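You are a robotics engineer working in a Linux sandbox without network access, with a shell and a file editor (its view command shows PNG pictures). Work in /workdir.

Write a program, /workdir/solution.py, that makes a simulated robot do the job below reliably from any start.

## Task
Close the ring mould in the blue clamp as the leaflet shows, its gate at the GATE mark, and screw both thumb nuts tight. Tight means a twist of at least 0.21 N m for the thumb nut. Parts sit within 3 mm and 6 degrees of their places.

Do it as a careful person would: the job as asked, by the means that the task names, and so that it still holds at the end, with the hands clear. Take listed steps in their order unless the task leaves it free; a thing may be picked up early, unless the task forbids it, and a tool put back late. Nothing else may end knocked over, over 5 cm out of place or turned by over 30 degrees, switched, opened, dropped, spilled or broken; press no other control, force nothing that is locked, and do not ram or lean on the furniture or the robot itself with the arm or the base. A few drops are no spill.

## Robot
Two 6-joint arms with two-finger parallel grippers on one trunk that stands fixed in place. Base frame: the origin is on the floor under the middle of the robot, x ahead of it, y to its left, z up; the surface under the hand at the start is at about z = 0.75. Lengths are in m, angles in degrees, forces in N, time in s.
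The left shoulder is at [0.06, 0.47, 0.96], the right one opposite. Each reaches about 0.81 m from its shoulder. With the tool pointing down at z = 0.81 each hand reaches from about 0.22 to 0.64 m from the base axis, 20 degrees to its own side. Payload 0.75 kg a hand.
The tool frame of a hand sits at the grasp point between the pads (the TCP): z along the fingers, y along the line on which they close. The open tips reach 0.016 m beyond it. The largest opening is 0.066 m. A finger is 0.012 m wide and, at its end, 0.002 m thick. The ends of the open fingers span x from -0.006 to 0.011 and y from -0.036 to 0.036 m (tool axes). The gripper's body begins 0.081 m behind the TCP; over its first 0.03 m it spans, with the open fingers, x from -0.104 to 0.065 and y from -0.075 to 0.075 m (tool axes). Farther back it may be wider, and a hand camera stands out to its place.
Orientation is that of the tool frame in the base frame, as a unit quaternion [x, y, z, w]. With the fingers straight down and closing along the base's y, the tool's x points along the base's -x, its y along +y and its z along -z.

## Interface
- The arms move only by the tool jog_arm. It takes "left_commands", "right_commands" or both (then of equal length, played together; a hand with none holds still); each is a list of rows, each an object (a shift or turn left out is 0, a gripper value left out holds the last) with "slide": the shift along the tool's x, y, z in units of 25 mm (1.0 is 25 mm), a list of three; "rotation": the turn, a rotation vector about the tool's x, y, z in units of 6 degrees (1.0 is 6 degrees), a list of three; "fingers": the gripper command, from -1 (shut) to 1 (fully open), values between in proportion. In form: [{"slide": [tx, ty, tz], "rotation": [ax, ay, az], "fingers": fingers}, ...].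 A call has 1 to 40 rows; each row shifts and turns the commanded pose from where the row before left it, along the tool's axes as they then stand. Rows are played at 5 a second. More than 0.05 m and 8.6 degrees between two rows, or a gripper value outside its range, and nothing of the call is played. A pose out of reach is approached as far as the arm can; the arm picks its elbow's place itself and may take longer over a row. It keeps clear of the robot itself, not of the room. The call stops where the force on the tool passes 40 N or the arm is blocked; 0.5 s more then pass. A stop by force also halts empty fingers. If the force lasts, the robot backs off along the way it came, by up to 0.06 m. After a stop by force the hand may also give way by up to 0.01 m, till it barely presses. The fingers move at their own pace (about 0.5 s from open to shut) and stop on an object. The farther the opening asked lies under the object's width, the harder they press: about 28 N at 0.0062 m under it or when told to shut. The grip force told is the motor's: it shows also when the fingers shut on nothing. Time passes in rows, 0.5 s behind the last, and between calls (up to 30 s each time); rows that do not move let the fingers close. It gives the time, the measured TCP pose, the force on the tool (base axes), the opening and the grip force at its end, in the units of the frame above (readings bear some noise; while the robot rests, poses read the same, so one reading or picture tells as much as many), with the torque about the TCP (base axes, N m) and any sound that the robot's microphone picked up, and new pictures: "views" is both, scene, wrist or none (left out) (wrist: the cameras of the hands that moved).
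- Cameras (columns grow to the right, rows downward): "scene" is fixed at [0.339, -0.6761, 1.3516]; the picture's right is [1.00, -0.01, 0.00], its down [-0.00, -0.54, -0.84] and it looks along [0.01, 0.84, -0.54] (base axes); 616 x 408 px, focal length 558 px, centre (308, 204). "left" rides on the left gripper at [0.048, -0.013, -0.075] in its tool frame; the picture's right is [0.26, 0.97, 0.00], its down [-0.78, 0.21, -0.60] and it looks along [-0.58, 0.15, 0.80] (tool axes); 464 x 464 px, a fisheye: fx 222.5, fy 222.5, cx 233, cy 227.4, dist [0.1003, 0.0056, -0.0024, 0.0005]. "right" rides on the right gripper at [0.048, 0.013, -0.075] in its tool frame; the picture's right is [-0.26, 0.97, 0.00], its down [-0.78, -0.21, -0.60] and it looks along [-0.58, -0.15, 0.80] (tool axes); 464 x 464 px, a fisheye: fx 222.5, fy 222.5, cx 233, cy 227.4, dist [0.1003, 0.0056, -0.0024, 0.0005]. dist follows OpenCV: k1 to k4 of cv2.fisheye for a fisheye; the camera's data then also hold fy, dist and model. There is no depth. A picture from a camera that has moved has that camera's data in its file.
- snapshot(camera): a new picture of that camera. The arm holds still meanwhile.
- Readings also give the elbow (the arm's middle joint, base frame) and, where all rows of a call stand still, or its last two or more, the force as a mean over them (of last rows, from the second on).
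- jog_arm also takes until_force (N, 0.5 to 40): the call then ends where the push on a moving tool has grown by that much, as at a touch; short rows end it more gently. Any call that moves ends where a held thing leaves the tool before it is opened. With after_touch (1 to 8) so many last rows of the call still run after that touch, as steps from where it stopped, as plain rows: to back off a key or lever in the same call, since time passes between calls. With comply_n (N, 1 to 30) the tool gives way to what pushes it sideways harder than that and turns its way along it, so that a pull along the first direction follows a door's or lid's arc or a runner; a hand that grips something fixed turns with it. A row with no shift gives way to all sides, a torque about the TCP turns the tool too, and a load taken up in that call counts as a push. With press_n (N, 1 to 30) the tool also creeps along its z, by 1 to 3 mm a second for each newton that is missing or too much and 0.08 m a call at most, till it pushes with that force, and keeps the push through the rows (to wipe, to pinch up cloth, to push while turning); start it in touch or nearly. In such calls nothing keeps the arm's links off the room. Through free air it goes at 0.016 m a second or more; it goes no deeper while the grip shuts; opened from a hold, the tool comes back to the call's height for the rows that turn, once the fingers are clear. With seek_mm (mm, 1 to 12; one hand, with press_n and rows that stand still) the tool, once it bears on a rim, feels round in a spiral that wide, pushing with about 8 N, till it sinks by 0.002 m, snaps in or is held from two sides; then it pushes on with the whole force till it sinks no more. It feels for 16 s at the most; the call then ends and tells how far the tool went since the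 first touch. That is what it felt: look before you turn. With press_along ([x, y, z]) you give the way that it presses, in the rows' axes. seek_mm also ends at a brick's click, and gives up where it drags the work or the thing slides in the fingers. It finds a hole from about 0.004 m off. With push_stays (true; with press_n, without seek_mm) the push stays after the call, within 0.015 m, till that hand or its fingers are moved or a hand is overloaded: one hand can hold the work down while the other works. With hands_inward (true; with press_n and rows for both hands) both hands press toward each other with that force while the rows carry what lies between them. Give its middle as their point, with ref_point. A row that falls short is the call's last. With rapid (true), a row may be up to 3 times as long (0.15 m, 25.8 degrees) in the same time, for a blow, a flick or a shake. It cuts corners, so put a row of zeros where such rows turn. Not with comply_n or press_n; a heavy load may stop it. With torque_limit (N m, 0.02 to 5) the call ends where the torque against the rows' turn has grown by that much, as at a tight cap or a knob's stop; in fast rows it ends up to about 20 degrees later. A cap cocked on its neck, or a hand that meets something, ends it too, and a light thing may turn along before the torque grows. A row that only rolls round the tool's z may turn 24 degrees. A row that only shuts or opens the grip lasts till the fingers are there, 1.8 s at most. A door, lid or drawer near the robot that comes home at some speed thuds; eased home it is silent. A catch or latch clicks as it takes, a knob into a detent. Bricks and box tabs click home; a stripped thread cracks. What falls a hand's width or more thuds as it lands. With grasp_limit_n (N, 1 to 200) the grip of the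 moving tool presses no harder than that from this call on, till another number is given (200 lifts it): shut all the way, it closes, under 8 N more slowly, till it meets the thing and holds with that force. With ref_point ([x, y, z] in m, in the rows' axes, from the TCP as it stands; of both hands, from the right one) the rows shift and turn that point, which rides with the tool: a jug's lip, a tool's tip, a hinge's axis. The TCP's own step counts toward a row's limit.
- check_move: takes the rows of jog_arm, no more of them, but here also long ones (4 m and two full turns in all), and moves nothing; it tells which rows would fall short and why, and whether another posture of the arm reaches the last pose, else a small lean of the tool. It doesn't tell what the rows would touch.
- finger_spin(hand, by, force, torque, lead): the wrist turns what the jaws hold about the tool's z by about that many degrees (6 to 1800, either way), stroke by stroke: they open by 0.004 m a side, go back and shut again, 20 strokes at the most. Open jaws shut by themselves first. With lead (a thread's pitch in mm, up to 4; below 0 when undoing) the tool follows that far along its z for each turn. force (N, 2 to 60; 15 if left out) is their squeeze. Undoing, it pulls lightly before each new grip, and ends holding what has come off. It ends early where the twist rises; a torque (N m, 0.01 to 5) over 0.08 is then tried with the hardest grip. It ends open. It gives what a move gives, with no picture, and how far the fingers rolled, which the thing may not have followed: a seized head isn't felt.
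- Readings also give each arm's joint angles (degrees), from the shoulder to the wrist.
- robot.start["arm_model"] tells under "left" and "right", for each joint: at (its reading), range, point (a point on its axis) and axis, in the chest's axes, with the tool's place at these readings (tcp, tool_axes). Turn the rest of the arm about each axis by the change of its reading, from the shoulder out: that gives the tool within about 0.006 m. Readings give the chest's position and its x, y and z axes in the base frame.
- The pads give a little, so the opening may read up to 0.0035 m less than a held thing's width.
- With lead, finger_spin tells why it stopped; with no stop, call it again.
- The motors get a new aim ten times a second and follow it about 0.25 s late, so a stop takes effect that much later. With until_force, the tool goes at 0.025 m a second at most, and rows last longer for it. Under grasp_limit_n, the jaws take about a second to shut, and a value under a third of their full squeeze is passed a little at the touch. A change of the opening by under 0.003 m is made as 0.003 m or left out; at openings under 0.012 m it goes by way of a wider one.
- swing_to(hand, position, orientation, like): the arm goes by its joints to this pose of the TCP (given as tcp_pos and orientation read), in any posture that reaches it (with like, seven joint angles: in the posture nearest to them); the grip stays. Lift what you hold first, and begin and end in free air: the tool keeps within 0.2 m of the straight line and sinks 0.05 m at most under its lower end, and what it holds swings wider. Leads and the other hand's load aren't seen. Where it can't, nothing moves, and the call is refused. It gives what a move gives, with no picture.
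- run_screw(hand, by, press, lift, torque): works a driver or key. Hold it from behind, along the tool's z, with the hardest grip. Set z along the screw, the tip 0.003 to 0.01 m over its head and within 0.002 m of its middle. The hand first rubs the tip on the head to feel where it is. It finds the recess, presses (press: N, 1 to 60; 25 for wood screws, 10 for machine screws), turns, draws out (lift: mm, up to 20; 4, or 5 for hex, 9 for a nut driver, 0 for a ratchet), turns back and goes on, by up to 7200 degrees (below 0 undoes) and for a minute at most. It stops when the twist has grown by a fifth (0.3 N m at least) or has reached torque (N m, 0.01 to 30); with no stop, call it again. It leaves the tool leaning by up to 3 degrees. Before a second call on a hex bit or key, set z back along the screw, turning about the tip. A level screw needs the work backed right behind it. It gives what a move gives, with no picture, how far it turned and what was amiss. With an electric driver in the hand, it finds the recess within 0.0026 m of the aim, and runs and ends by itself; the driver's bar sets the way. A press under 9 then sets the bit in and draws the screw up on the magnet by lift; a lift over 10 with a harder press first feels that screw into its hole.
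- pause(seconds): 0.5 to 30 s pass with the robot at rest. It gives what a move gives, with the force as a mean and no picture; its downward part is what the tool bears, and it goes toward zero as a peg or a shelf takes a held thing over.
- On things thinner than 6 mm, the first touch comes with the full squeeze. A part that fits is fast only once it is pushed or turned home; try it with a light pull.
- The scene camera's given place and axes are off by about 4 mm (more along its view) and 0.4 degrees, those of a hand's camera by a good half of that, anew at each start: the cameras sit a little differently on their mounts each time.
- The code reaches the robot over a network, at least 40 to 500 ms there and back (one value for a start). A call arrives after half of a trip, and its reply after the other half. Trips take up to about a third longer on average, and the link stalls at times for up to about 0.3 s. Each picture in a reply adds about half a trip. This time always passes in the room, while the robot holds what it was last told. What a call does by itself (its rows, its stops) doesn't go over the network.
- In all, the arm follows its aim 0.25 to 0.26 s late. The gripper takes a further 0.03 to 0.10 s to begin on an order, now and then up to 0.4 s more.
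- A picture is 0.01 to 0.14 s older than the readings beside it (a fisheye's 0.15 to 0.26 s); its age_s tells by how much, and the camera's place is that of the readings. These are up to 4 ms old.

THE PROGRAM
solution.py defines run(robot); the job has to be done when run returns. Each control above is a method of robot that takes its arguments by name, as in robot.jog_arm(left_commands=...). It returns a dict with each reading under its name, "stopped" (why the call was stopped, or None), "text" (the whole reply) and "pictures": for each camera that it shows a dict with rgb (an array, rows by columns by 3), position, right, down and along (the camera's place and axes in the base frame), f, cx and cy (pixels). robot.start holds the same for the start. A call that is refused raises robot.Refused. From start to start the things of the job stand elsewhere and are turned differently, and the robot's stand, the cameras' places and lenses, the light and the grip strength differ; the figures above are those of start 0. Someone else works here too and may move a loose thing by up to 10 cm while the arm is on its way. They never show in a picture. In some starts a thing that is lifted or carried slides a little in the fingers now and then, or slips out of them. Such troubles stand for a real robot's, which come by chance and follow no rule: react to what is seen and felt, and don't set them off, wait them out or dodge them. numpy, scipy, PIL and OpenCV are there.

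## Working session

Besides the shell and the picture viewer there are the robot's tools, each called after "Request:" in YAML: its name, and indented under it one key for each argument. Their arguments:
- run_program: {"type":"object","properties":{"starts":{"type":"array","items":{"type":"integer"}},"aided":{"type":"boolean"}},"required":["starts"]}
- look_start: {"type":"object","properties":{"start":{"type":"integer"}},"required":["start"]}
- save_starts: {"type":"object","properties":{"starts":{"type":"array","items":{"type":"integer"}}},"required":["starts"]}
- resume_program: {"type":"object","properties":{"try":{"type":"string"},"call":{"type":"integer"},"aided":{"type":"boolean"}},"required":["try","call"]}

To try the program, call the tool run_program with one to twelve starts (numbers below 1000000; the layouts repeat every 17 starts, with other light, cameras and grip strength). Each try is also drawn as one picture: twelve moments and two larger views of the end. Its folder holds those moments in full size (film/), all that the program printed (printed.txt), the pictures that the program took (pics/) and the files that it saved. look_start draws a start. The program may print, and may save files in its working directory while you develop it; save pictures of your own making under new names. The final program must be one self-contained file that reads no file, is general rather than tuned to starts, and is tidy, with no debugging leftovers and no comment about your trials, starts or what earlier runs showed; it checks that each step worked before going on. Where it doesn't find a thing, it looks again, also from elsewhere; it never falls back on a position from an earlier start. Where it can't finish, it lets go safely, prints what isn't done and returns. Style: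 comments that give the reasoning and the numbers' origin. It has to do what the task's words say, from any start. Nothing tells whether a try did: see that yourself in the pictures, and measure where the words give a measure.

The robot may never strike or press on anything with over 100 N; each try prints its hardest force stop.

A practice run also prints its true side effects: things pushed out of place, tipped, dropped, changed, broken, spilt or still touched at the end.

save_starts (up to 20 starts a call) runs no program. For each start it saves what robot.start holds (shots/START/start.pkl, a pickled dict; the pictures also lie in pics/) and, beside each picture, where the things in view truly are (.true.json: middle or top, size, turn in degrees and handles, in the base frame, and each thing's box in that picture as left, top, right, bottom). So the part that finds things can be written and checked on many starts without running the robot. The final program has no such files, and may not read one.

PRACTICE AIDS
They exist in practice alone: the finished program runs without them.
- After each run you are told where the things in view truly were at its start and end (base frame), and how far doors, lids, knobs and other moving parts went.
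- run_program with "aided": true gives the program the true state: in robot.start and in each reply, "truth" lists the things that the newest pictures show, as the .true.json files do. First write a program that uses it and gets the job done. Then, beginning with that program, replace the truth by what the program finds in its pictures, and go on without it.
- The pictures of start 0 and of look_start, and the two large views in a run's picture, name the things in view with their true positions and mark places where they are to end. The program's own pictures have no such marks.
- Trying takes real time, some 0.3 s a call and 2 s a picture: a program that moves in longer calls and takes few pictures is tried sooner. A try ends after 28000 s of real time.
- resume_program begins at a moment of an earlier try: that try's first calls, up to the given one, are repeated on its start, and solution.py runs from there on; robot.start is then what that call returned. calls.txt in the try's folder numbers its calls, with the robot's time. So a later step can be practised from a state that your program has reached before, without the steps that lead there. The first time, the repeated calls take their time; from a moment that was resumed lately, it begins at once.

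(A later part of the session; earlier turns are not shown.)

View /workdir/pics/leaf.png

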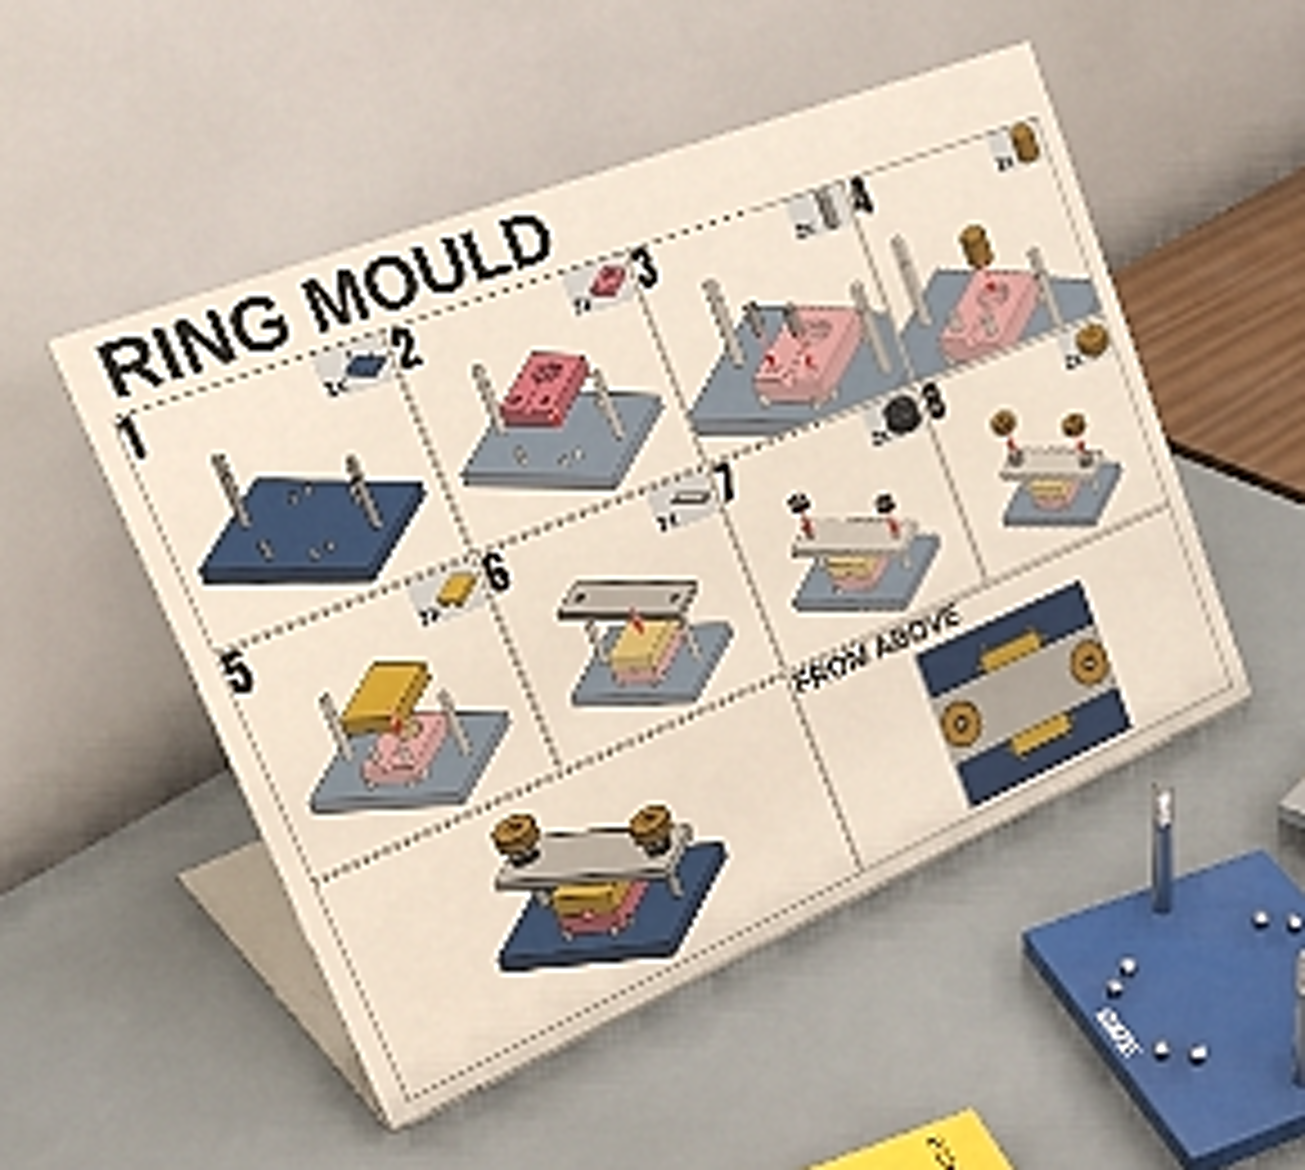

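View /workdir/runs/002_start14/pics/000_scene.png

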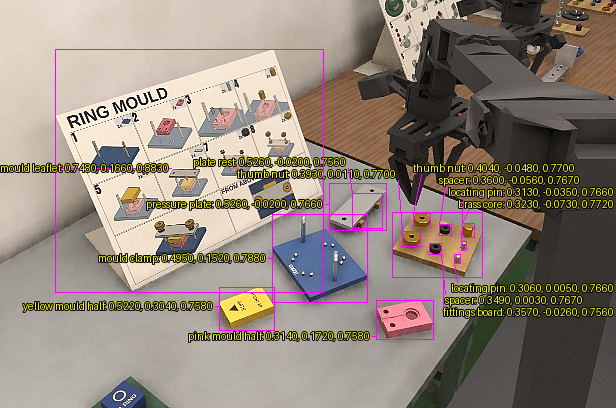

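```bash
cd /workdir; ls -R runs; python3 -c "
import pickle, numpy as np, cv2
ims=[]
for i in [0,1,2,5,6,11]:
    s=pickle.load(open(f'shots/{i}/start.pkl','rb'))
    ims.append(s['pictures']['left']['rgb'])
m=np.vstack([np.hstack(ims[:3]),np.hstack(ims[3:])])
cv2.imwrite('pics/lefts.png',m[:,:,::-1])
for i in range(17):
    s=pickle.load(open(f'shots/{i}/start.pkl','rb'))
    for c in ['left','right']:
        p=s['pictures'][c]
        print(i,c,p['f'],p['fy'],p['cx'],p['cy'],p['dist'],p['rgb'].shape)
"
```

```text
runs:
002_start14

runs/002_start14:
pics

runs/002_start14/pics:
000_left.json
000_left.png
000_right.json
000_right.png
000_scene.json
000_scene.png
0 left 222.5 222.5 233.0 227.4 [ 0.1003  0.0056 -0.0024  0.0005] (464, 464, 3)
0 right 222.5 222.5 233.0 227.4 [ 0.1003  0.0056 -0.0024  0.0005] (464, 464, 3)
1 left 222.5 222.5 233.0 227.4 [ 0.1003  0.0056 -0.0024  0.0005] (464, 464, 3)
1 right 222.5 222.5 233.0 227.4 [ 0.1003  0.0056 -0.0024  0.0005] (464, 464, 3)
2 left 222.5 222.5 233.0 227.4 [ 0.1003  0.0056 -0.0024  0.0005] (464, 464, 3)
2 right 222.5 222.5 233.0 227.4 [ 0.1003  0.0056 -0.0024  0.0005] (464, 464, 3)
3 left 222.5 222.5 233.0 227.4 [ 0.1003  0.0056 -0.0024  0.0005] (464, 464, 3)
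3 right 222.5 222.5 233.0 227.4 [ 0.1003  0.0056 -0.0024  0.0005] (464, 464, 3)
4 left 222.5 222.5 233.0 227.4 [ 0.1003  0.0056 -0.0024  0.0005] (464, 464, 3)
4 right 222.5 222.5 233.0 227.4 [ 0.1003  0.0056 -0.0024  0.0005] (464, 464, 3)
5 left 222.5 222.5 233.0 227.4 [ 0.1003  0.0056 -0.0024  0.0005] (464, 464, 3)
5 right 222.5 222.5 233.0 227.4 [ 0.1003  0.0056 -0.0024  0.0005] (464, 464, 3)
6 left 222.5 222.5 233.0 227.4 [ 0.1003  0.0056 -0.0024  0.0005] (464, 464, 3)
6 right 222.5 222.5 233.0 227.4 [ 0.1003  0.0056 -0.0024  0.0005] (464, 464, 3)
7 left 222.5 222.5 233.0 227.4 [ 0.1003  0.0056 -0.0024  0.0005] (464, 464, 3)
7 right 222.5 222.5 233.0 227.4 [ 0.1003  0.0056 -0.0024  0.0005] (464, 464, 3)
8 left 222.5 222.5 233.0 227.4 [ 0.1003  0.0056 -0.0024  0.0005] (464, 464, 3)
8 right 222.5 222.5 233.0 227.4 [ 0.1003  0.0056 -0.0024  0.0005] (464, 464, 3)
9 left 222.5 222.5 233.0 227.4 [ 0.1003  0.0056 -0.0024  0.0005] (464, 464, 3)
9 right 222.5 222.5 233.0 227.4 [ 0.1003  0.0056 -0.0024  0.0005] (464, 464, 3)
10 left 222.5 222.5 233.0 227.4 [ 0.1003  0.0056 -0.0024  0.0005] (464, 464, 3)
10 right 222.5 222.5 233.0 227.4 [ 0.1003  0.0056 -0.0024  0.0005] (464, 464, 3)
11 left 222.5 222.5 233.0 227.4 [ 0.1003  0.0056 -0.0024  0.0005] (464, 464, 3)
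11 right 222.5 222.5 233.0 227.4 [ 0.1003  0.0056 -0.0024  0.0005] (464, 464, 3)
12 left 222.5 222.5 233.0 227.4 [ 0.1003  0.0056 -0.0024  0.0005] (464, 464, 3)
12 right 222.5 222.5 233.0 227.4 [ 0.1003  0.0056 -0.0024  0.0005] (464, 464, 3)
13 left 222.5 222.5 233.0 227.4 [ 0.1003  0.0056 -0.0024  0.0005] (464, 464, 3)
13 right 222.5 222.5 233.0 227.4 [ 0.1003  0.0056 -0.0024  0.0005] (464, 464, 3)
14 left 222.5 222.5 233.0 227.4 [ 0.1003  0.0056 -0.0024  0.0005] (464, 464, 3)
14 right 222.5 222.5 233.0 227.4 [ 0.1003  0.0056 -0.0024  0.0005] (464, 464, 3)
15 left 222.5 222.5 233.0 227.4 [ 0.1003  0.0056 -0.0024  0.0005] (464, 464, 3)
15 right 222.5 222.5 233.0 227.4 [ 0.1003  0.0056 -0.0024  0.0005] (464, 464, 3)
16 left 222.5 222.5 233.0 227.4 [ 0.1003  0.0056 -0.0024  0.0005] (464, 464, 3)
16 right 222.5 222.5 233.0 227.4 [ 0.1003  0.0056 -0.0024  0.0005] (464, 464, 3)
```

View /workdir/pics/lefts.png

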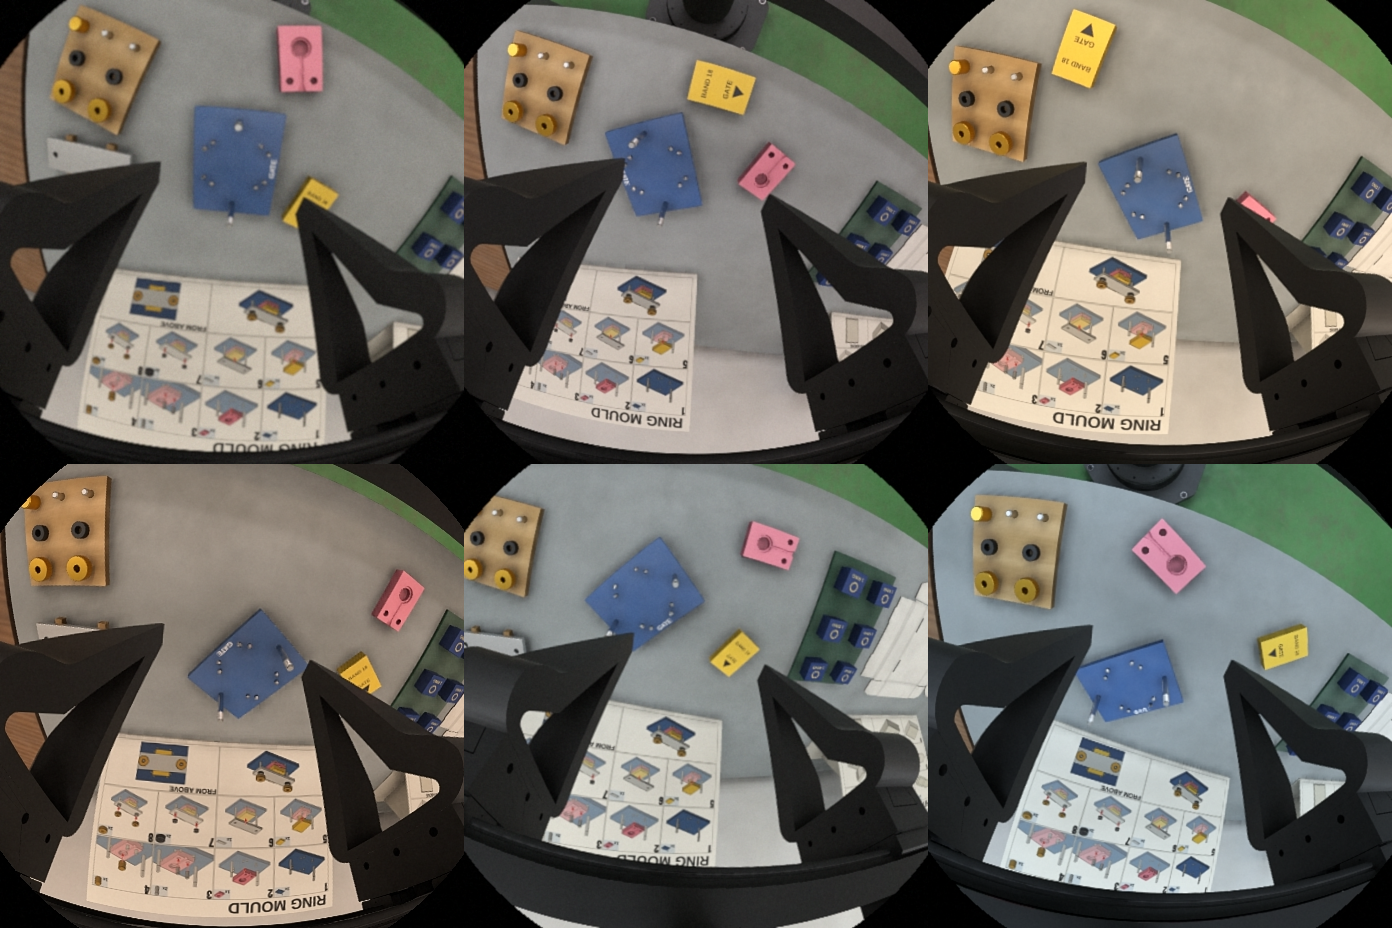

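```bash
cd /workdir; cat > layouts.py <<'EOF'
import json, numpy as np
def things(i):
    T={}
    for c in ['scene','left','right']:
        for t in json.load(open(f'/workdir/shots/{i}/pics/000_{c}.true.json'))['things']:
            T[(t['name'],tuple(t['centre']))]=t
    return list(T.values())
if __name__=='__main__':
    L=np.array([0.06,0.47]);R=np.array([0.06,-0.47])
    for i in range(17):
        out=[]
        for t in things(i):
            c=np.array(t['centre'][:2]); a=np.radians(t['yaw']); u=np.array([np.cos(a),np.sin(a)])
            f=lambda c:f"{np.linalg.norm(c-L):.2f}/{np.linalg.norm(c-R):.2f}"
            n=t['name']
            if n=='mould clamp': out.append((0,f"clamp {f(c)} studs {f(c+.053*u)} {f(c-.053*u)}"))
            elif n.startswith('pink'): out.append((1,'pink '+f(c)))
            elif n.startswith('yellow'): out.append((2,'yel '+f(c)))
            elif n.startswith('locat'): out.append((3,'pin '+f(c)))
            elif n.startswith('brass'): out.append((4,'core '+f(c)))
            elif n.startswith('pressure'): out.append((5,'plate '+f(c)))
            elif n.startswith('spacer'): out.append((6,'sp '+f(c)))
            elif n.startswith('thumb'): out.append((7,'nut '+f(c)))
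        print(i,' | '.join(o for _,o in sorted(out)))
EOF
python3 layouts.py
```

```text
0 clamp 0.52/0.70 studs 0.49/0.66 0.55/0.74 | pink 0.40/0.66 | yel 0.46/0.81 | pin 0.58/0.51 | pin 0.61/0.47 | core 0.64/0.44 | plate 0.71/0.58 | sp 0.61/0.52 | sp 0.66/0.46 | nut 0.65/0.54 | nut 0.69/0.48
1 clamp 0.56/0.63 studs 0.57/0.68 0.55/0.58 | pink 0.41/0.74 | yel 0.44/0.61 | pin 0.62/0.45 | pin 0.65/0.41 | core 0.69/0.38 | plate 0.77/0.58 | sp 0.65/0.46 | sp 0.70/0.41 | nut 0.68/0.48 | nut 0.72/0.43
2 clamp 0.50/0.79 studs 0.49/0.74 0.52/0.84 | pink 0.43/0.92 | yel 0.48/0.60 | pin 0.56/0.56 | pin 0.60/0.52 | core 0.63/0.49 | plate 0.68/0.66 | sp 0.60/0.57 | sp 0.65/0.52 | nut 0.63/0.59 | nut 0.67/0.55
3 clamp 0.52/0.76 studs 0.56/0.72 0.49/0.80 | pink 0.36/0.86 | yel 0.40/0.72 | pin 0.56/0.50 | pin 0.60/0.47 | core 0.64/0.44 | plate 0.69/0.60 | sp 0.58/0.52 | sp 0.64/0.48 | nut 0.60/0.55 | nut 0.65/0.51
4 clamp 0.57/0.67 studs 0.59/0.61 0.56/0.72 | pink 0.44/0.78 | yel 0.44/0.62 | pin 0.58/0.44 | pin 0.61/0.40 | core 0.65/0.36 | plate 0.75/0.55 | sp 0.61/0.44 | sp 0.66/0.39 | nut 0.64/0.46 | nut 0.69/0.41
5 clamp 0.53/0.70 studs 0.58/0.70 0.48/0.70 | pink 0.29/0.79 | yel 0.40/0.84 | pin 0.63/0.40 | pin 0.67/0.37 | core 0.71/0.34 | plate 0.72/0.51 | sp 0.65/0.42 | sp 0.71/0.37 | nut 0.67/0.45 | nut 0.72/0.41
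6 clamp 0.46/0.78 studs 0.40/0.80 0.51/0.77 | pink 0.29/0.90 | yel 0.47/0.96 | pin 0.50/0.58 | pin 0.53/0.54 | core 0.56/0.50 | plate 0.70/0.62 | sp 0.54/0.58 | sp 0.58/0.52 | nut 0.58/0.59 | nut 0.62/0.53
7 clamp 0.51/0.71 studs 0.55/0.73 0.46/0.70 | pink 0.44/0.94 | yel 0.64/0.77 | pin 0.58/0.55 | pin 0.61/0.51 | core 0.65/0.49 | plate 0.72/0.66 | sp 0.61/0.56 | sp 0.66/0.52 | nut 0.63/0.59 | nut 0.68/0.55
8 clamp 0.55/0.62 studs 0.60/0.58 0.52/0.66 | pink 0.35/0.74 | yel 0.49/0.79 | pin 0.65/0.42 | pin 0.69/0.41 | core 0.73/0.40 | plate 0.78/0.57 | sp 0.66/0.46 | sp 0.72/0.44 | nut 0.66/0.50 | nut 0.72/0.48
9 clamp 0.62/0.70 studs 0.59/0.66 0.66/0.74 | pink 0.51/0.56 | yel 0.41/0.72 | pin 0.68/0.46 | pin 0.72/0.45 | core 0.76/0.44 | plate 0.83/0.60 | sp 0.69/0.50 | sp 0.75/0.49 | nut 0.70/0.54 | nut 0.76/0.53
10 clamp 0.54/0.69 studs 0.57/0.64 0.52/0.75 | pink 0.45/0.83 | yel 0.66/0.81 | pin 0.68/0.55 | core 0.74/0.49 | plate 0.79/0.69 | sp 0.72/0.57 | sp 0.76/0.52 | nut 0.75/0.60 | nut 0.79/0.56
11 clamp 0.57/0.79 studs 0.52/0.81 0.61/0.78 | pink 0.42/0.69 | yel 0.36/0.90 | pin 0.53/0.55 | pin 0.57/0.52 | core 0.61/0.49 | plate 0.73/0.66 | sp 0.57/0.57 | sp 0.62/0.52 | nut 0.59/0.60 | nut 0.64/0.55
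12 clamp 0.61/0.69 studs 0.62/0.74 0.61/0.64 | pink 0.53/0.83 | yel 0.41/0.80 | pin 0.65/0.48 | pin 0.68/0.45 | core 0.72/0.42 | plate 0.78/0.59 | sp 0.68/0.50 | sp 0.73/0.45 | nut 0.71/0.53 | nut 0.76/0.49
13 clamp 0.53/0.83 studs 0.49/0.79 0.57/0.87 | pink 0.41/0.73 | yel 0.51/0.96 | pin 0.53/0.61 | pin 0.55/0.57 | core 0.57/0.53 | plate 0.64/0.72 | sp 0.57/0.61 | sp 0.60/0.55 | nut 0.61/0.62 | nut 0.63/0.56
14 clamp 0.54/0.76 studs 0.49/0.75 0.59/0.77 | pink 0.39/0.69 | yel 0.49/0.90 | pin 0.53/0.53 | pin 0.56/0.50 | core 0.60/0.48 | plate 0.68/0.65 | sp 0.55/0.55 | sp 0.61/0.51 | nut 0.57/0.59 | nut 0.62/0.54
15 clamp 0.47/0.69 studs 0.43/0.74 0.51/0.65 | pink 0.36/0.69 | yel 0.48/0.87 | pin 0.58/0.48 | pin 0.62/0.47 | core 0.66/0.45 | plate 0.65/0.68 | sp 0.58/0.52 | sp 0.64/0.49 | nut 0.58/0.56 | nut 0.64/0.54
16 clamp 0.54/0.70 studs 0.59/0.68 0.49/0.72 | pink 0.46/0.58 | yel 0.41/0.81 | pin 0.59/0.49 | pin 0.63/0.46 | core 0.67/0.44 | plate 0.71/0.60 | sp 0.62/0.52 | sp 0.67/0.48 | nut 0.63/0.55 | nut 0.69/0.51
```

```bash
mkdir -p /workdir/dev; cd /workdir; cat > dev/base0.py <<'EOF'
import numpy as np, pickle, time
from scipy.spatial.transform import Rotation as Rot
LOG=[]
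def pose(r,s):
    return np.array(r[s+'_tcp_pos']),Rot.from_quat(r[s+'_orientation']).as_matrix()
def down(yaw=0,lean=0):
    R0=np.diag([-1.,1,-1])
    return Rot.from_euler('z',yaw,degrees=True).as_matrix()@Rot.from_euler('y',-lean,degrees=True).as_matrix()@R0
def rows_between(p0,R0,p1,R1,step=0.03,turn=7):
    rv=Rot.from_matrix(R0.T@R1).as_rotvec()
    n=int(max(1,np.ceil(np.linalg.norm(p1-p0)/step),np.ceil(np.degrees(np.linalg.norm(rv))/turn)))
    rows=[];R=R0
    for i in range(n):
        rows.append({'slide':list(R.T@(p1-p0)/n/0.025),'rotation':list(np.degrees(rv)/n/6)})
        R=R@Rot.from_rotvec(rv/n).as_matrix()
    return rows
class Arm:
    def __init__(s,robot,side):
        s.robot=robot;s.side=side;s.r=robot.start;s.p,s.R=pose(s.r,side)
    def jog(s,rows,tag='',**k):
        s.r=s.robot.jog_arm(**{s.side+'_commands':rows},**k)
        LOG.append((tag,s.side,s.p.copy(),s.R.copy(),s.r))
        p,R=pose(s.r,s.side)
        print(tag,'t',s.r['t'],'cmd',np.round(s.p,4),'meas',p,'d',np.round((p-s.p)*1e3,1),'rot',np.round(np.degrees(Rot.from_matrix(R@s.R.T).as_rotvec()),2),'F',s.r[s.side+'_ft_force'],'op',s.r[s.side+'_opening'],s.r['stopped'])
        return s.r
    def go(s,p,R=None,tag='',fingers=None,step=0.03,**k):
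        p=np.array(p,float);R=s.R if R is None else R
        rows=rows_between(s.p,s.R,p,R,step)
        if fingers is not None:
            for r in rows:r['fingers']=fingers
        s.p,s.R=p,R
        while len(rows)>40:
            s.jog(rows[:40],tag);rows=rows[40:]
        return s.jog(rows,tag,**k)
def truth(robot,name):
    return [t for t in robot.start['truth'] if t['name']==name]
def dump(robot):
    pickle.dump((robot.start,LOG),open('log.pkl','wb'))
EOF
cat dev/base0.py > solution.py; cat >> solution.py <<'EOF'
def run(robot):
    L=Arm(robot,'left');Rr=Arm(robot,'right')
    print(robot.start['truth'] if 'truth' in robot.start else None)
    for i in range(2): L.jog([{}],'zero')
    print(L.r['text'])
    c=np.array([0.437,0.118,0])
    L.go(c+[0,0,0.90],down(0),'clamp high',views='both')
    print(L.r['text'])
    L.go(c+[0,0,0.86],down(0),'clamp mid',views='wrist')
    for i in range(3): L.jog([{}],'zero')
    for i in range(8): L.go(L.p+[0.001,0,0],tag='x+1')
    for i in range(8): L.go(L.p+[-0.001,0,0],tag='x-1')
    for i in range(8): L.go(L.p+[0,0,0.001],tag='z+1')
    for i in range(8): L.go(L.p+[0,0,-0.001],tag='z-1')
    L.go(c+[0,0,0.86],down(-76),'clamp turned',views='wrist')
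    L.go(c+[0,0,0.80],down(-76),'clamp low',fingers=0,views='both')
    L.go(c+[0,0,0.88],down(-76),'clamp up',fingers=1)
    c=np.array([0.29,0.145,0])
    L.go(c+[0,0,0.86],down(24),'pink',views='wrist')
    L.go(c+[0,0,0.80],down(24),'pink',views='wrist')
    L.go(c+[0.01,0,0.79],down(24),'pink',fingers=-1,views='wrist')
    L.go(c+[0,0,0.90],down(0),'pink',fingers=1)
    c=np.array([0.457,0.238,0])
    L.go(c+[0,0,0.88],down(-7),'yellow')
    L.go(c+[0,0,0.80],down(-7),'yellow',views='wrist')
    L.go(c+[-0.1,0.1,0.92],down(-7),'away')
    c=np.array([0.368,-0.089,0])
    Rr.go(c+[0,0,0.88],down(0),'board',views='both')
    Rr.go(c+[0,0,0.82],down(0),'board',views='wrist')
    Rr.go(c+[-0.03,0,0.81],down(0),'board',views='wrist')
    Rr.go(c+[0.045,0,0.81],down(0),'board',views='wrist')
    Rr.go([0.493,-0.088,0.84],down(0),'plate',views='wrist')
    Rr.go([0.493,-0.088,0.81],down(80),'plate',views='both')
    dump(robot)
EOF
```

```text
(no output)
```

Request:
run_program:
  starts: [0]
  aided: true

```text
start 0: the program ran to its end; ended at 76 s after 55 calls; force stops 0; side effects: none; picture: runs/003_start0/film.png
truly, at the start (base frame, m): mould clamp middle [0.437, 0.118, 0.788], turned -166.0 degrees; pink mould half middle [0.29, 0.145, 0.758], turned 114.0 degrees; brass core middle [0.318, -0.118, 0.772], turned -104.0 degrees; yellow mould half middle [0.457, 0.238, 0.758], turned 83.0 degrees; pressure plate middle [0.493, -0.088, 0.766], turned -87.0 degrees; locating pin middle [0.334, -0.039, 0.766], turned -104.0 degrees; spacer middle [0.372, -0.059, 0.767], turned -104.0 degrees; locating pin middle [0.324, -0.078, 0.766], turned -104.0 degrees; spacer middle [0.358, -0.117, 0.767], turned -104.0 degrees; thumb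 nut middle [0.416, -0.07, 0.77], turned -104.0 degrees; thumb nut middle [0.402, -0.128, 0.77], turned -104.0 degrees; fittings board middle [0.368, -0.089, 0.756], turned -104.0 degrees; plate rest middle [0.493, -0.088, 0.756], turned -87.0 degrees; mould leaflet middle [0.747, 0.174, 0.883], turned -75.0 degrees; ring case middle [0.44, 0.485, 0.769], turned -89.0 degrees; ring case middle [0.355, 0.485, 0.769], turned -94.0 degrees
truly, at the end (base frame, m): mould clamp middle [0.437, 0.118, 0.788], turned -166.0 degrees; brass core middle [0.318, -0.118, 0.772], turned -104.0 degrees; yellow mould half middle [0.457, 0.238, 0.758], turned 83.0 degrees; pressure plate middle [0.493, -0.088, 0.766], turned -87.0 degrees; locating pin middle [0.334, -0.039, 0.766], turned -104.0 degrees; spacer middle [0.372, -0.059, 0.767], turned -104.0 degrees; locating pin middle [0.324, -0.078, 0.766], turned -104.0 degrees; spacer middle [0.358, -0.117, 0.767], turned -104.0 degrees; thumb nut middle [0.416, -0.07, 0.77], turned -104.0 degrees; thumb nut middle [0.402, -0.128, 0.77], turned -104.0 degrees; plate rest middle [0.493, -0.088, 0.756], turned -87.0 degrees; fittings board middle [0.368, -0.089, 0.756], turned -104.0 degrees; ring case middle [0.355, 0.485, 0.769], turned -94.0 degrees; ring case middle [0.44, 0.485, 0.769], turned -89.0 degrees; pad middle [0.44, 0.525, 0.753], turned -90.0 degrees; ring case middle [0.525, 0.485, 0.769], turned -86.0 degrees
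.34 0.34 0.11] F [1.6, 0.0, -0.4] op 0.0661 None
z-1 t 41.9 cmd [0.437 0.118 0.86 ] meas [0.4388 0.1186 0.8589] d [ 1.8  0.6 -1.1] rot [0.23 0.11 0.11] F [2.4, -2.6, -1.4] op 0.0661 None
clamp turned t 45.0 cmd [0.437 0.118 0.86 ] meas [0.4379 0.1188 0.8582] d [ 0.9  0.8 -1.8] rot [0.19 0.43 0.7 ] F [-0.2, 0.4, -0.8] op 0.0661 None
clamp low t 46.4 cmd [0.437 0.118 0.8  ] meas [0.4407 0.1164 0.8078] d [ 3.7 -1.6  7.8] rot [-0.35 -0.45  0.13] F [0.8, -0.8, 1.9] op 0.0329 None
clamp up t 48.2 cmd [0.437 0.118 0.88 ] meas [0.4354 0.1193 0.869 ] d [ -1.6   1.3 -11. ] rot [ 0.92  1.17 -0.19] F [-0.3, -0.3, -2.3] op 0.0661 None
pink t 52.0 cmd [0.29  0.145 0.86 ] meas [0.2918 0.1446 0.8586] d [ 1.8 -0.4 -1.4] rot [ 0.34  0.07 -0.1 ] F [1.9, -4.2, -1.2] op 0.0661 None
pink t 53.4 cmd [0.29  0.145 0.8  ] meas [0.2926 0.1427 0.8052] d [ 2.6 -2.3  5.2] rot [-0.69 -0.62  0.13] F [1.6, -0.2, 0.8] op 0.0661 None
pink t 55.2 cmd [0.3   0.145 0.79 ] meas [0.2973 0.1444 0.7922] d [-2.7 -0.6  2.2] rot [-0.15 -0.38  0.13] F [-2.3, 3.1, 1.4] op 0.0 None
pink t 57.1 cmd [0.29  0.145 0.9  ] meas [0.289  0.1481 0.894 ] d [-1.   3.1 -6. ] rot [0.92 0.23 0.46] F [0.0, 0.2, -2.1] op 0.0661 None
yellow t 59.5 cmd [0.457 0.238 0.88 ] meas [0.4552 0.2365 0.8826] d [-1.8 -1.5  2.6] rot [-0.36 -0.21  0.23] F [-5.3, 2.7, 0.2] op 0.0661 None
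yellow t 61.0 cmd [0.457 0.238 0.8  ] meas [0.4599 0.234  0.8073] d [ 2.9 -4.   7.3] rot [-0.84 -0.64  0.  ] F [0.1, -1.1, 1.3] op 0.0661 None
away t 63.4 cmd [0.357 0.338 0.92 ] meas [0.3582 0.3352 0.9195] d [ 1.2 -2.8 -0.5] rot [-0.81 -0.18 -0.11] F [3.9, -3.0, -1.0] op 0.0661 None
board t 65.5 cmd [ 0.368 -0.089  0.88 ] meas [ 0.3679 -0.0926  0.8828] d [-0.1 -3.6  2.8] rot [-0.34  0.23  0.23] F [-2.8, -5.0, 0.2] op 0.0661 None
board t 67.3 cmd [ 0.368 -0.089  0.82 ] meas [ 0.3721 -0.0867  0.8279] d [4.1 2.3 7.9] rot [ 0.34 -0.34  0.23] F [1.0, 0.1, 0.8] op 0.0661 None
board t 68.8 cmd [ 0.338 -0.089  0.81 ] meas [ 0.3401 -0.0885  0.8042] d [ 2.1  0.5 -5.8] rot [-0.69  0.46  0.46] F [4.3, 4.7, -1.1] op 0.0661 None
board t 70.4 cmd [ 0.413 -0.089  0.81 ] meas [ 0.4111 -0.0898  0.8103] d [-1.9 -0.8  0.3] rot [-0.23  0.23  0.  ] F [-5.4, -4.4, 1.3] op 0.0661 None
plate t 72.0 cmd [ 0.493 -0.088  0.84 ] meas [ 0.4908 -0.0868  0.8391] d [-2.2  1.2 -0.9] rot [-0.23  0.34 -0.11] F [-6.6, -6.3, 0.3] op 0.0661 None
plate t 75.4 cmd [ 0.493 -0.088  0.81 ] meas [ 0.4939 -0.0845  0.8142] d [0.9 3.5 4.2] rot [ 0.4  -0.12 -0.39] F [1.6, 1.4, 1.5] op 0.0661 None
```

```bash
cd /workdir/runs/003_start0; ls . pics; cut -c1-220 printed.txt | sed -n 2,100p; head -5 calls.txt | cut -c1-300
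```

```text
.:
calls.txt
film
film.png
log.pkl
pics
printed.txt
solution.py

pics:
000_left.json
000_left.png
000_right.json
000_right.png
000_scene.json
000_scene.png
003_left.json
003_left.png
003_scene.json
003_scene.png
004_left.json
004_left.png
047_left.json
047_left.png
048_left.json
048_left.png
048_scene.json
048_scene.png
050_left.json
050_left.png
052_left.json
052_left.png
053_left.json
053_left.png
057_left.json
057_left.png
060_right.json
060_right.png
060_scene.json
060_scene.png
061_right.json
061_right.png
062_right.json
062_right.png
063_right.json
063_right.png
064_right.json
064_right.png
066_right.json
066_right.png
066_scene.json
066_scene.png
zero t 0.9 cmd [0.4014 0.1116 0.9652] meas [0.4014 0.1118 0.9652] d [0.  0.2 0. ] rot [0. 0. 0.] F [-0.3, 1.7, 0.1] op 0.0661 None
zero t 2.0 cmd [0.4014 0.1116 0.9652] meas [0.4014 0.1117 0.9653] d [0.  0.1 0.1] rot [-0.   -0.11 -0.  ] F [0.2, 0.6, -0.9] op 0.0661 None
t: 2.0
left_tcp_pos: [0.4014, 0.1117, 0.9653]
left_orientation: [0.002, 1.0, 0.009, -0.007]
left_ft_force: [0.2, 0.6, -0.9]
left_mean force: [-0.62, 0.41, -0.1]
left_torque: [-0.07, -0.05, -0.01]
left_opening: 0.0661
left_finger_force: 0.0
left_joint angles: [46.4, 29.8, 0.0, 65.2, 0.0, 86.4, 46.1]
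left_elbow: [0.1979, 0.3249, 1.1912]
right_tcp_pos: [0.3169, -0.1558, 1.0247]
right_orientation: [-0.002, 1.0, -0.008, -0.006]
right_ft_force: [1.0, 0.9, 1.0]
right_mean force: [0.73, 0.8, 0.75]
right_torque: [0.01, 0.03, 0.01]
right_opening: 0.0661
right_finger_force: 0.1
right_joint angles: [50.8, 10.0, 0.0, 84.0, 0.0, 87.2, 50.5]
right_elbow: [0.13, -0.3841, 1.245]
left joints allow a turn about the tool's z of: [220.0, -120.0]
chest position: [0.0001, 0.0001, 0.96]
chest axes: [[1.0, 0.0, 0.0], [0.0, 1.0, 0.0], [0.0, 0.0, 1.0]]
clamp high t 3.4 cmd [0.437 0.118 0.9  ] meas [0.4371 0.1156 0.9068] d [ 0.1 -2.4  6.8] rot [-0.34 -0.34  0.11] F [-0.5, -0.7, 1.1] op 0.0661 None
t: 3.4
left_tcp_pos: [0.4371, 0.1156, 0.9068]
left_orientation: [-0.001, 1.0, -0.003, 0.003]
left_ft_force: [-0.5, -0.7, 1.1]
left_torque: [0.06, 0.09, 0.04]
left_opening: 0.0661
left_finger_force: 0.2
left_joint angles: [43.2, 35.4, 0.0, 66.8, 0.0, 77.3, 43.3]
left_elbow: [0.2219, 0.318, 1.1702]
right_tcp_pos: [0.3169, -0.1558, 1.0247]
right_orientation: [-0.002, 1.0, -0.008, -0.006]
right_ft_force: [1.0, 0.8, 0.6]
right_torque: [-0.01, 0.05, -0.01]
right_opening: 0.0661
right_finger_force: 0.1
right_joint angles: [50.8, 10.0, 0.0, 84.0, -0.1, 87.2, 50.5]
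right_elbow: [0.13, -0.3841, 1.245]
left joints allow a turn about the tool's z of: [210.0, -130.0]
chest position: [0.0001, 0.0001, 0.96]
chest axes: [[1.0, 0.0, 0.0], [0.0, 1.0, 0.0], [0.0, 0.0, 1.0]]
clamp mid t 5.0 cmd [0.437 0.118 0.86 ] meas [0.4387 0.1147 0.8666] d [ 1.7 -3.3  6.6] rot [-0.46 -0.57  0.11] F [1.0, -0.6, 1.6] op 0.0661 None
zero t 6.2 cmd [0.437 0.118 0.86 ] meas [0.4386 0.1145 0.8661] d [ 1.6 -3.5  6.1] rot [-0.46 -0.57  0.11] F [1.2, -1.0, 2.0] op 0.0661 None
zero t 7.3 cmd [0.437 0.118 0.86 ] meas [0.4385 0.1146 0.8658] d [ 1.5 -3.4  5.8] rot [-0.46 -0.57  0.11] F [-0.2, -0.3, 1.5] op 0.0661 None
zero t 8.3 cmd [0.437 0.118 0.86 ] meas [0.4384 0.1147 0.8656] d [ 1.4 -3.3  5.6] rot [-0.46 -0.57  0.11] F [0.2, 0.2, 1.5] op 0.0661 None
x+1 t 9.4 cmd [0.438 0.118 0.86 ] meas [0.4382 0.1149 0.865 ] d [ 0.2 -3.1  5. ] rot [-0.46 -0.57  0.11] F [-1.8, 1.2, 0.8] op 0.0661 None
x+1 t 10.4 cmd [0.439 0.118 0.86 ] meas [0.4382 0.1152 0.8636] d [-0.8 -2.8  3.6] rot [-0.34 -0.34  0.  ] F [-2.8, 1.8, 1.1] op 0.0661 None
x+1 t 11.5 cmd [0.44  0.118 0.86 ] meas [0.4381 0.1159 0.8632] d [-1.9 -2.1  3.2] rot [-0.11 -0.23  0.  ] F [-4.1, 3.6, -1.0] op 0.0661 None
x+1 t 12.5 cmd [0.441 0.118 0.86 ] meas [0.4385 0.1164 0.8631] d [-2.5 -1.6  3.1] rot [ 0.   -0.11  0.  ] F [-4.7, 4.7, 0.2] op 0.0661 None
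x+1 t 13.6 cmd [0.442 0.118 0.86 ] meas [0.4392 0.117  0.8633] d [-2.8 -1.   3.3] rot [ 0.   -0.11  0.  ] F [-4.5, 3.1, 0.2] op 0.0661 None
x+1 t 14.6 cmd [0.443 0.118 0.86 ] meas [0.4405 0.1168 0.8628] d [-2.5 -1.2  2.8] rot [0. 0. 0.] F [-5.3, 4.4, -1.1] op 0.0661 None
x+1 t 15.7 cmd [0.444 0.118 0.86 ] meas [0.4411 0.1171 0.8628] d [-2.9 -0.9  2.8] rot [ 0.   -0.11  0.  ] F [-3.6, 3.1, 1.1] op 0.0661 None
x+1 t 16.7 cmd [0.445 0.118 0.86 ] meas [0.4426 0.117  0.8625] d [-2.4 -1.   2.5] rot [0. 0. 0.] F [-5.2, 4.8, 0.6] op 0.0661 None
x-1 t 17.8 cmd [0.444 0.118 0.86 ] meas [0.4427 0.1169 0.8625] d [-1.3 -1.1  2.5] rot [ 0.   -0.11  0.  ] F [-2.1, 1.9, 0.1] op 0.0661 None
x-1 t 18.8 cmd [0.443 0.118 0.86 ] meas [0.4431 0.1167 0.8625] d [ 0.1 -1.3  2.5] rot [-0.11 -0.11  0.11] F [-0.3, -1.0, 1.2] op 0.0661 None
x-1 t 19.9 cmd [0.442 0.118 0.86 ] meas [0.4429 0.1167 0.8612] d [ 0.9 -1.3  1.2] rot [-0.11 -0.11  0.11] F [2.0, -0.8, 1.4] op 0.0661 None
x-1 t 20.9 cmd [0.441 0.118 0.86 ] meas [0.4421 0.1176 0.8602] d [ 1.1 -0.4  0.2] rot [0.11 0.   0.11] F [2.4, -3.1, -0.3] op 0.0661 None
x-1 t 22.0 cmd [0.44  0.118 0.86 ] meas [0.4418 0.1179 0.8598] d [ 1.8 -0.1 -0.2] rot [0.11 0.11 0.11] F [1.3, -2.3, 0.3] op 0.0661 None
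x-1 t 23.0 cmd [0.439 0.118 0.86 ] meas [0.4407 0.1185 0.8581] d [ 1.7  0.5 -1.9] rot [0.23 0.23 0.11] F [4.0, -2.8, 0.2] op 0.0661 None
x-1 t 24.1 cmd [0.438 0.118 0.86 ] meas [0.4404 0.119  0.8572] d [ 2.4  1.  -2.8] rot [0.34 0.23 0.11] F [4.3, -3.0, -0.1] op 0.0661 None
x-1 t 25.1 cmd [0.437 0.118 0.86 ] meas [0.4404 0.1188 0.8571] d [ 3.4  0.8 -2.9] rot [0.23 0.23 0.11] F [3.6, -3.4, -0.3] op 0.0661 None
z+1 t 26.2 cmd [0.437 0.118 0.861] meas [0.4396 0.1192 0.8564] d [ 2.6  1.2 -4.6] rot [0.34 0.23 0.11] F [3.9, -4.7, -1.0] op 0.0661 None
z+1 t 27.2 cmd [0.437 0.118 0.862] meas [0.4393 0.1193 0.8563] d [ 2.3  1.3 -5.7] rot [0.34 0.23 0.11] F [2.9, -3.0, -1.1] op 0.0661 None
z+1 t 28.3 cmd [0.437 0.118 0.863] meas [0.4389 0.1193 0.8561] d [ 1.9  1.3 -6.9] rot [0.34 0.34 0.11] F [5.1, -5.1, -1.4] op 0.0661 None
z+1 t 29.3 cmd [0.437 0.118 0.864] meas [0.4379 0.1204 0.8562] d [ 0.9  2.4 -7.8] rot [0.69 0.57 0.11] F [2.2, -2.0, -1.4] op 0.0661 None
z+1 t 30.4 cmd [0.437 0.118 0.865] meas [0.4377 0.1204 0.8564] d [ 0.7  2.4 -8.6] rot [0.69 0.69 0.11] F [2.0, -1.8, -2.0] op 0.0661 None
z+1 t 31.4 cmd [0.437 0.118 0.866] meas [0.4374 0.1207 0.8566] d [ 0.4  2.7 -9.4] rot [0.8  0.8  0.11] F [3.2, -3.3, -1.8] op 0.0661 None
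z+1 t 32.5 cmd [0.437 0.118 0.867] meas [0.4371 0.1208 0.8573] d [ 0.1  2.8 -9.7] rot [0.8  0.8  0.11] F [2.2, -2.5, -1.9] op 0.0661 None
z+1 t 33.5 cmd [0.437 0.118 0.868] meas [0.4371 0.1207 0.8576] d [  0.1   2.7 -10.4] rot [0.8  0.8  0.11] F [2.3, -2.7, -0.8] op 0.0661 None
z-1 t 34.5 cmd [0.437 0.118 0.867] meas [0.437  0.1206 0.8577] d [ 0.   2.6 -9.3] rot [0.8  0.8  0.11] F [2.2, -2.5, -1.9] op 0.0661 None
z-1 t 35.6 cmd [0.437 0.118 0.866] meas [0.437  0.1205 0.8579] d [ 0.   2.5 -8.1] rot [0.69 0.69 0.11] F [0.8, -1.1, -1.9] op 0.0661 None
z-1 t 36.7 cmd [0.437 0.118 0.865] meas [0.4371 0.1204 0.8582] d [ 0.1  2.4 -6.8] rot [0.69 0.69 0.11] F [1.1, -0.9, -1.9] op 0.0661 None
z-1 t 37.7 cmd [0.437 0.118 0.864] meas [0.4371 0.1204 0.8585] d [ 0.1  2.4 -5.5] rot [0.69 0.69 0.11] F [1.6, -1.2, -1.6] op 0.0661 None
z-1 t 38.8 cmd [0.437 0.118 0.863] meas [0.4374 0.1201 0.8587] d [ 0.4  2.1 -4.3] rot [0.57 0.57 0.11] F [1.3, -0.3, -1.2] op 0.0661 None
z-1 t 39.8 cmd [0.437 0.118 0.862] meas [0.4379 0.1197 0.8589] d [ 0.9  1.7 -3.1] rot [0.57 0.34 0.11] F [2.0, -1.3, -0.7] op 0.0661 None
z-1 t 40.9 cmd [0.437 0.118 0.861] meas [0.4383 0.1192 0.859 ] d [ 1.3  1.2 -2. ] rot [0.34 0.34 0.11] F [1.6, 0.0, -0.4] op 0.0661 None
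z-1 t 41.9 cmd [0.437 0.118 0.86 ] meas [0.4388 0.1186 0.8589] d [ 1.8  0.6 -1.1] rot [0.23 0.11 0.11] F [2.4, -2.6, -1.4] op 0.0661 None
clamp turned t 45.0 cmd [0.437 0.118 0.86 ] meas [0.4379 0.1188 0.8582] d [ 0.9  0.8 -1.8] rot [0.19 0.43 0.7 ] F [-0.2, 0.4, -0.8] op 0.0661 None
clamp low t 46.4 cmd [0.437 0.118 0.8  ] meas [0.4407 0.1164 0.8078] d [ 3.7 -1.6  7.8] rot [-0.35 -0.45  0.13] F [0.8, -0.8, 1.9] op 0.0329 None
clamp up t 48.2 cmd [0.437 0.118 0.88 ] meas [0.4354 0.1193 0.869 ] d [ -1.6   1.3 -11. ] rot [ 0.92  1.17 -0.19] F [-0.3, -0.3, -2.3] op 0.0661 None
pink t 52.0 cmd [0.29  0.145 0.86 ] meas [0.2918 0.1446 0.8586] d [ 1.8 -0.4 -1.4] rot [ 0.34  0.07 -0.1 ] F [1.9, -4.2, -1.2] op 0.0661 None
pink t 53.4 cmd [0.29  0.145 0.8  ] meas [0.2926 0.1427 0.8052] d [ 2.6 -2.3  5.2] rot [-0.69 -0.62  0.13] F [1.6, -0.2, 0.8] op 0.0661 None
pink t 55.2 cmd [0.3   0.145 0.79 ] meas [0.2973 0.1444 0.7922] d [-2.7 -0.6  2.2] rot [-0.15 -0.38  0.13] F [-2.3, 3.1, 1.4] op 0.0 None
pink t 57.1 cmd [0.29  0.145 0.9  ] meas [0.289  0.1481 0.894 ] d [-1.   3.1 -6. ] rot [0.92 0.23 0.46] F [0.0, 0.2, -2.1] op 0.0661 None
yellow t 59.5 cmd [0.457 0.238 0.88 ] meas [0.4552 0.2365 0.8826] d [-1.8 -1.5  2.6] rot [-0.36 -0.21  0.23] F [-5.3, 2.7, 0.2] op 0.0661 None
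yellow t 61.0 cmd [0.457 0.238 0.8  ] meas [0.4599 0.234  0.8073] d [ 2.9 -4.   7.3] rot [-0.84 -0.64  0.  ] F [0.1, -1.1, 1.3] op 0.0661 None
away t 63.4 cmd [0.357 0.338 0.92 ] meas [0.3582 0.3352 0.9195] d [ 1.2 -2.8 -0.5] rot [-0.81 -0.18 -0.11] F [3.9, -3.0, -1.0] op 0.0661 None
board t 65.5 cmd [ 0.368 -0.089  0.88 ] meas [ 0.3679 -0.0926  0.8828] d [-0.1 -3.6  2.8] rot [-0.34  0.23  0.23] F [-2.8, -5.0, 0.2] op 0.0661 None
board t 67.3 cmd [ 0.368 -0.089  0.82 ] meas [ 0.3721 -0.0867  0.8279] d [4.1 2.3 7.9] rot [ 0.34 -0.34  0.23] F [1.0, 0.1, 0.8] op 0.0661 None
board t 68.8 cmd [ 0.338 -0.089  0.81 ] meas [ 0.3401 -0.0885  0.8042] d [ 2.1  0.5 -5.8] rot [-0.69  0.46  0.46] F [4.3, 4.7, -1.1] op 0.0661 None
board t 70.4 cmd [ 0.413 -0.089  0.81 ] meas [ 0.4111 -0.0898  0.8103] d [-1.9 -0.8  0.3] rot [-0.23  0.23  0.  ] F [-5.4, -4.4, 1.3] op 0.0661 None
plate t 72.0 cmd [ 0.493 -0.088  0.84 ] meas [ 0.4908 -0.0868  0.8391] d [-2.2  1.2 -0.9] rot [-0.23  0.34 -0.11] F [-6.6, -6.3, 0.3] op 0.0661 None
plate t 75.4 cmd [ 0.493 -0.088  0.81 ] meas [ 0.4939 -0.0845  0.8142] d [0.9 3.5 4.2] rot [ 0.4  -0.12 -0.39] F [1.6, 1.4, 1.5] op 0.0661 None
1 0.9 s jog_arm
2 2.0 s jog_arm
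3 3.4 s jog_arm
4 5.0 s jog_arm
5 6.2 s jog_arm
```

View /workdir/runs/003_start0/film.png

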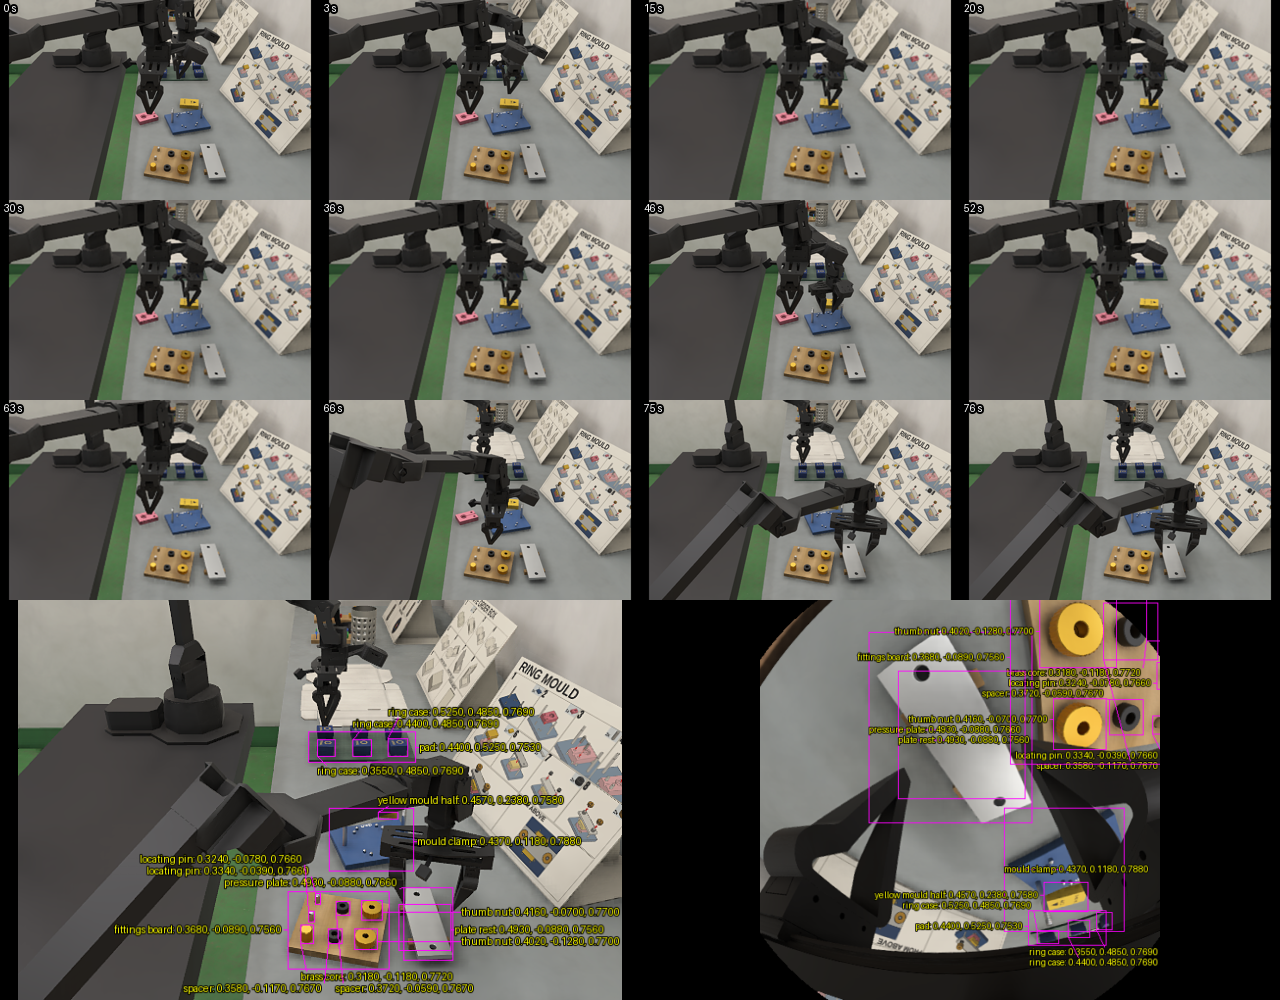

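```bash
cd /workdir; cat > dev/mont.py <<'EOF'
import sys,cv2,numpy as np
def mont(ims,cols=3,scale=1.0):
    ims=[cv2.resize(i,None,fx=scale,fy=scale,interpolation=cv2.INTER_CUBIC) for i in ims]
    h=max(i.shape[0] for i in ims);w=max(i.shape[1] for i in ims)
    rows=(len(ims)+cols-1)//cols
    M=np.zeros((rows*h,cols*w,3),np.uint8)
    for k,i in enumerate(ims):
        M[k//cols*h:k//cols*h+i.shape[0],k%cols*w:k%cols*w+i.shape[1]]=i
    return M
if __name__=='__main__':
    out,cols,scale=sys.argv[1],int(sys.argv[2]),float(sys.argv[3])
    ims=[]
    for f in sys.argv[4:]:
        i=cv2.imread(f);cv2.putText(i,f.split('/')[-1][:-4],(3,12),0,0.4,(0,255,255),1);ims.append(i)
    cv2.imwrite(out,mont(ims,cols,scale))
EOF
P=runs/003_start0/pics; python3 dev/mont.py pics/m.png 2 1.7 $P/047_left.png $P/048_left.png $P/052_left.png $P/053_left.png;  python3 dev/mont.py pics/m2.png 2 1.7 $P/057_left.png $P/062_right.png $P/063_right.png $P/064_right.png
```

```text
(no output)
```

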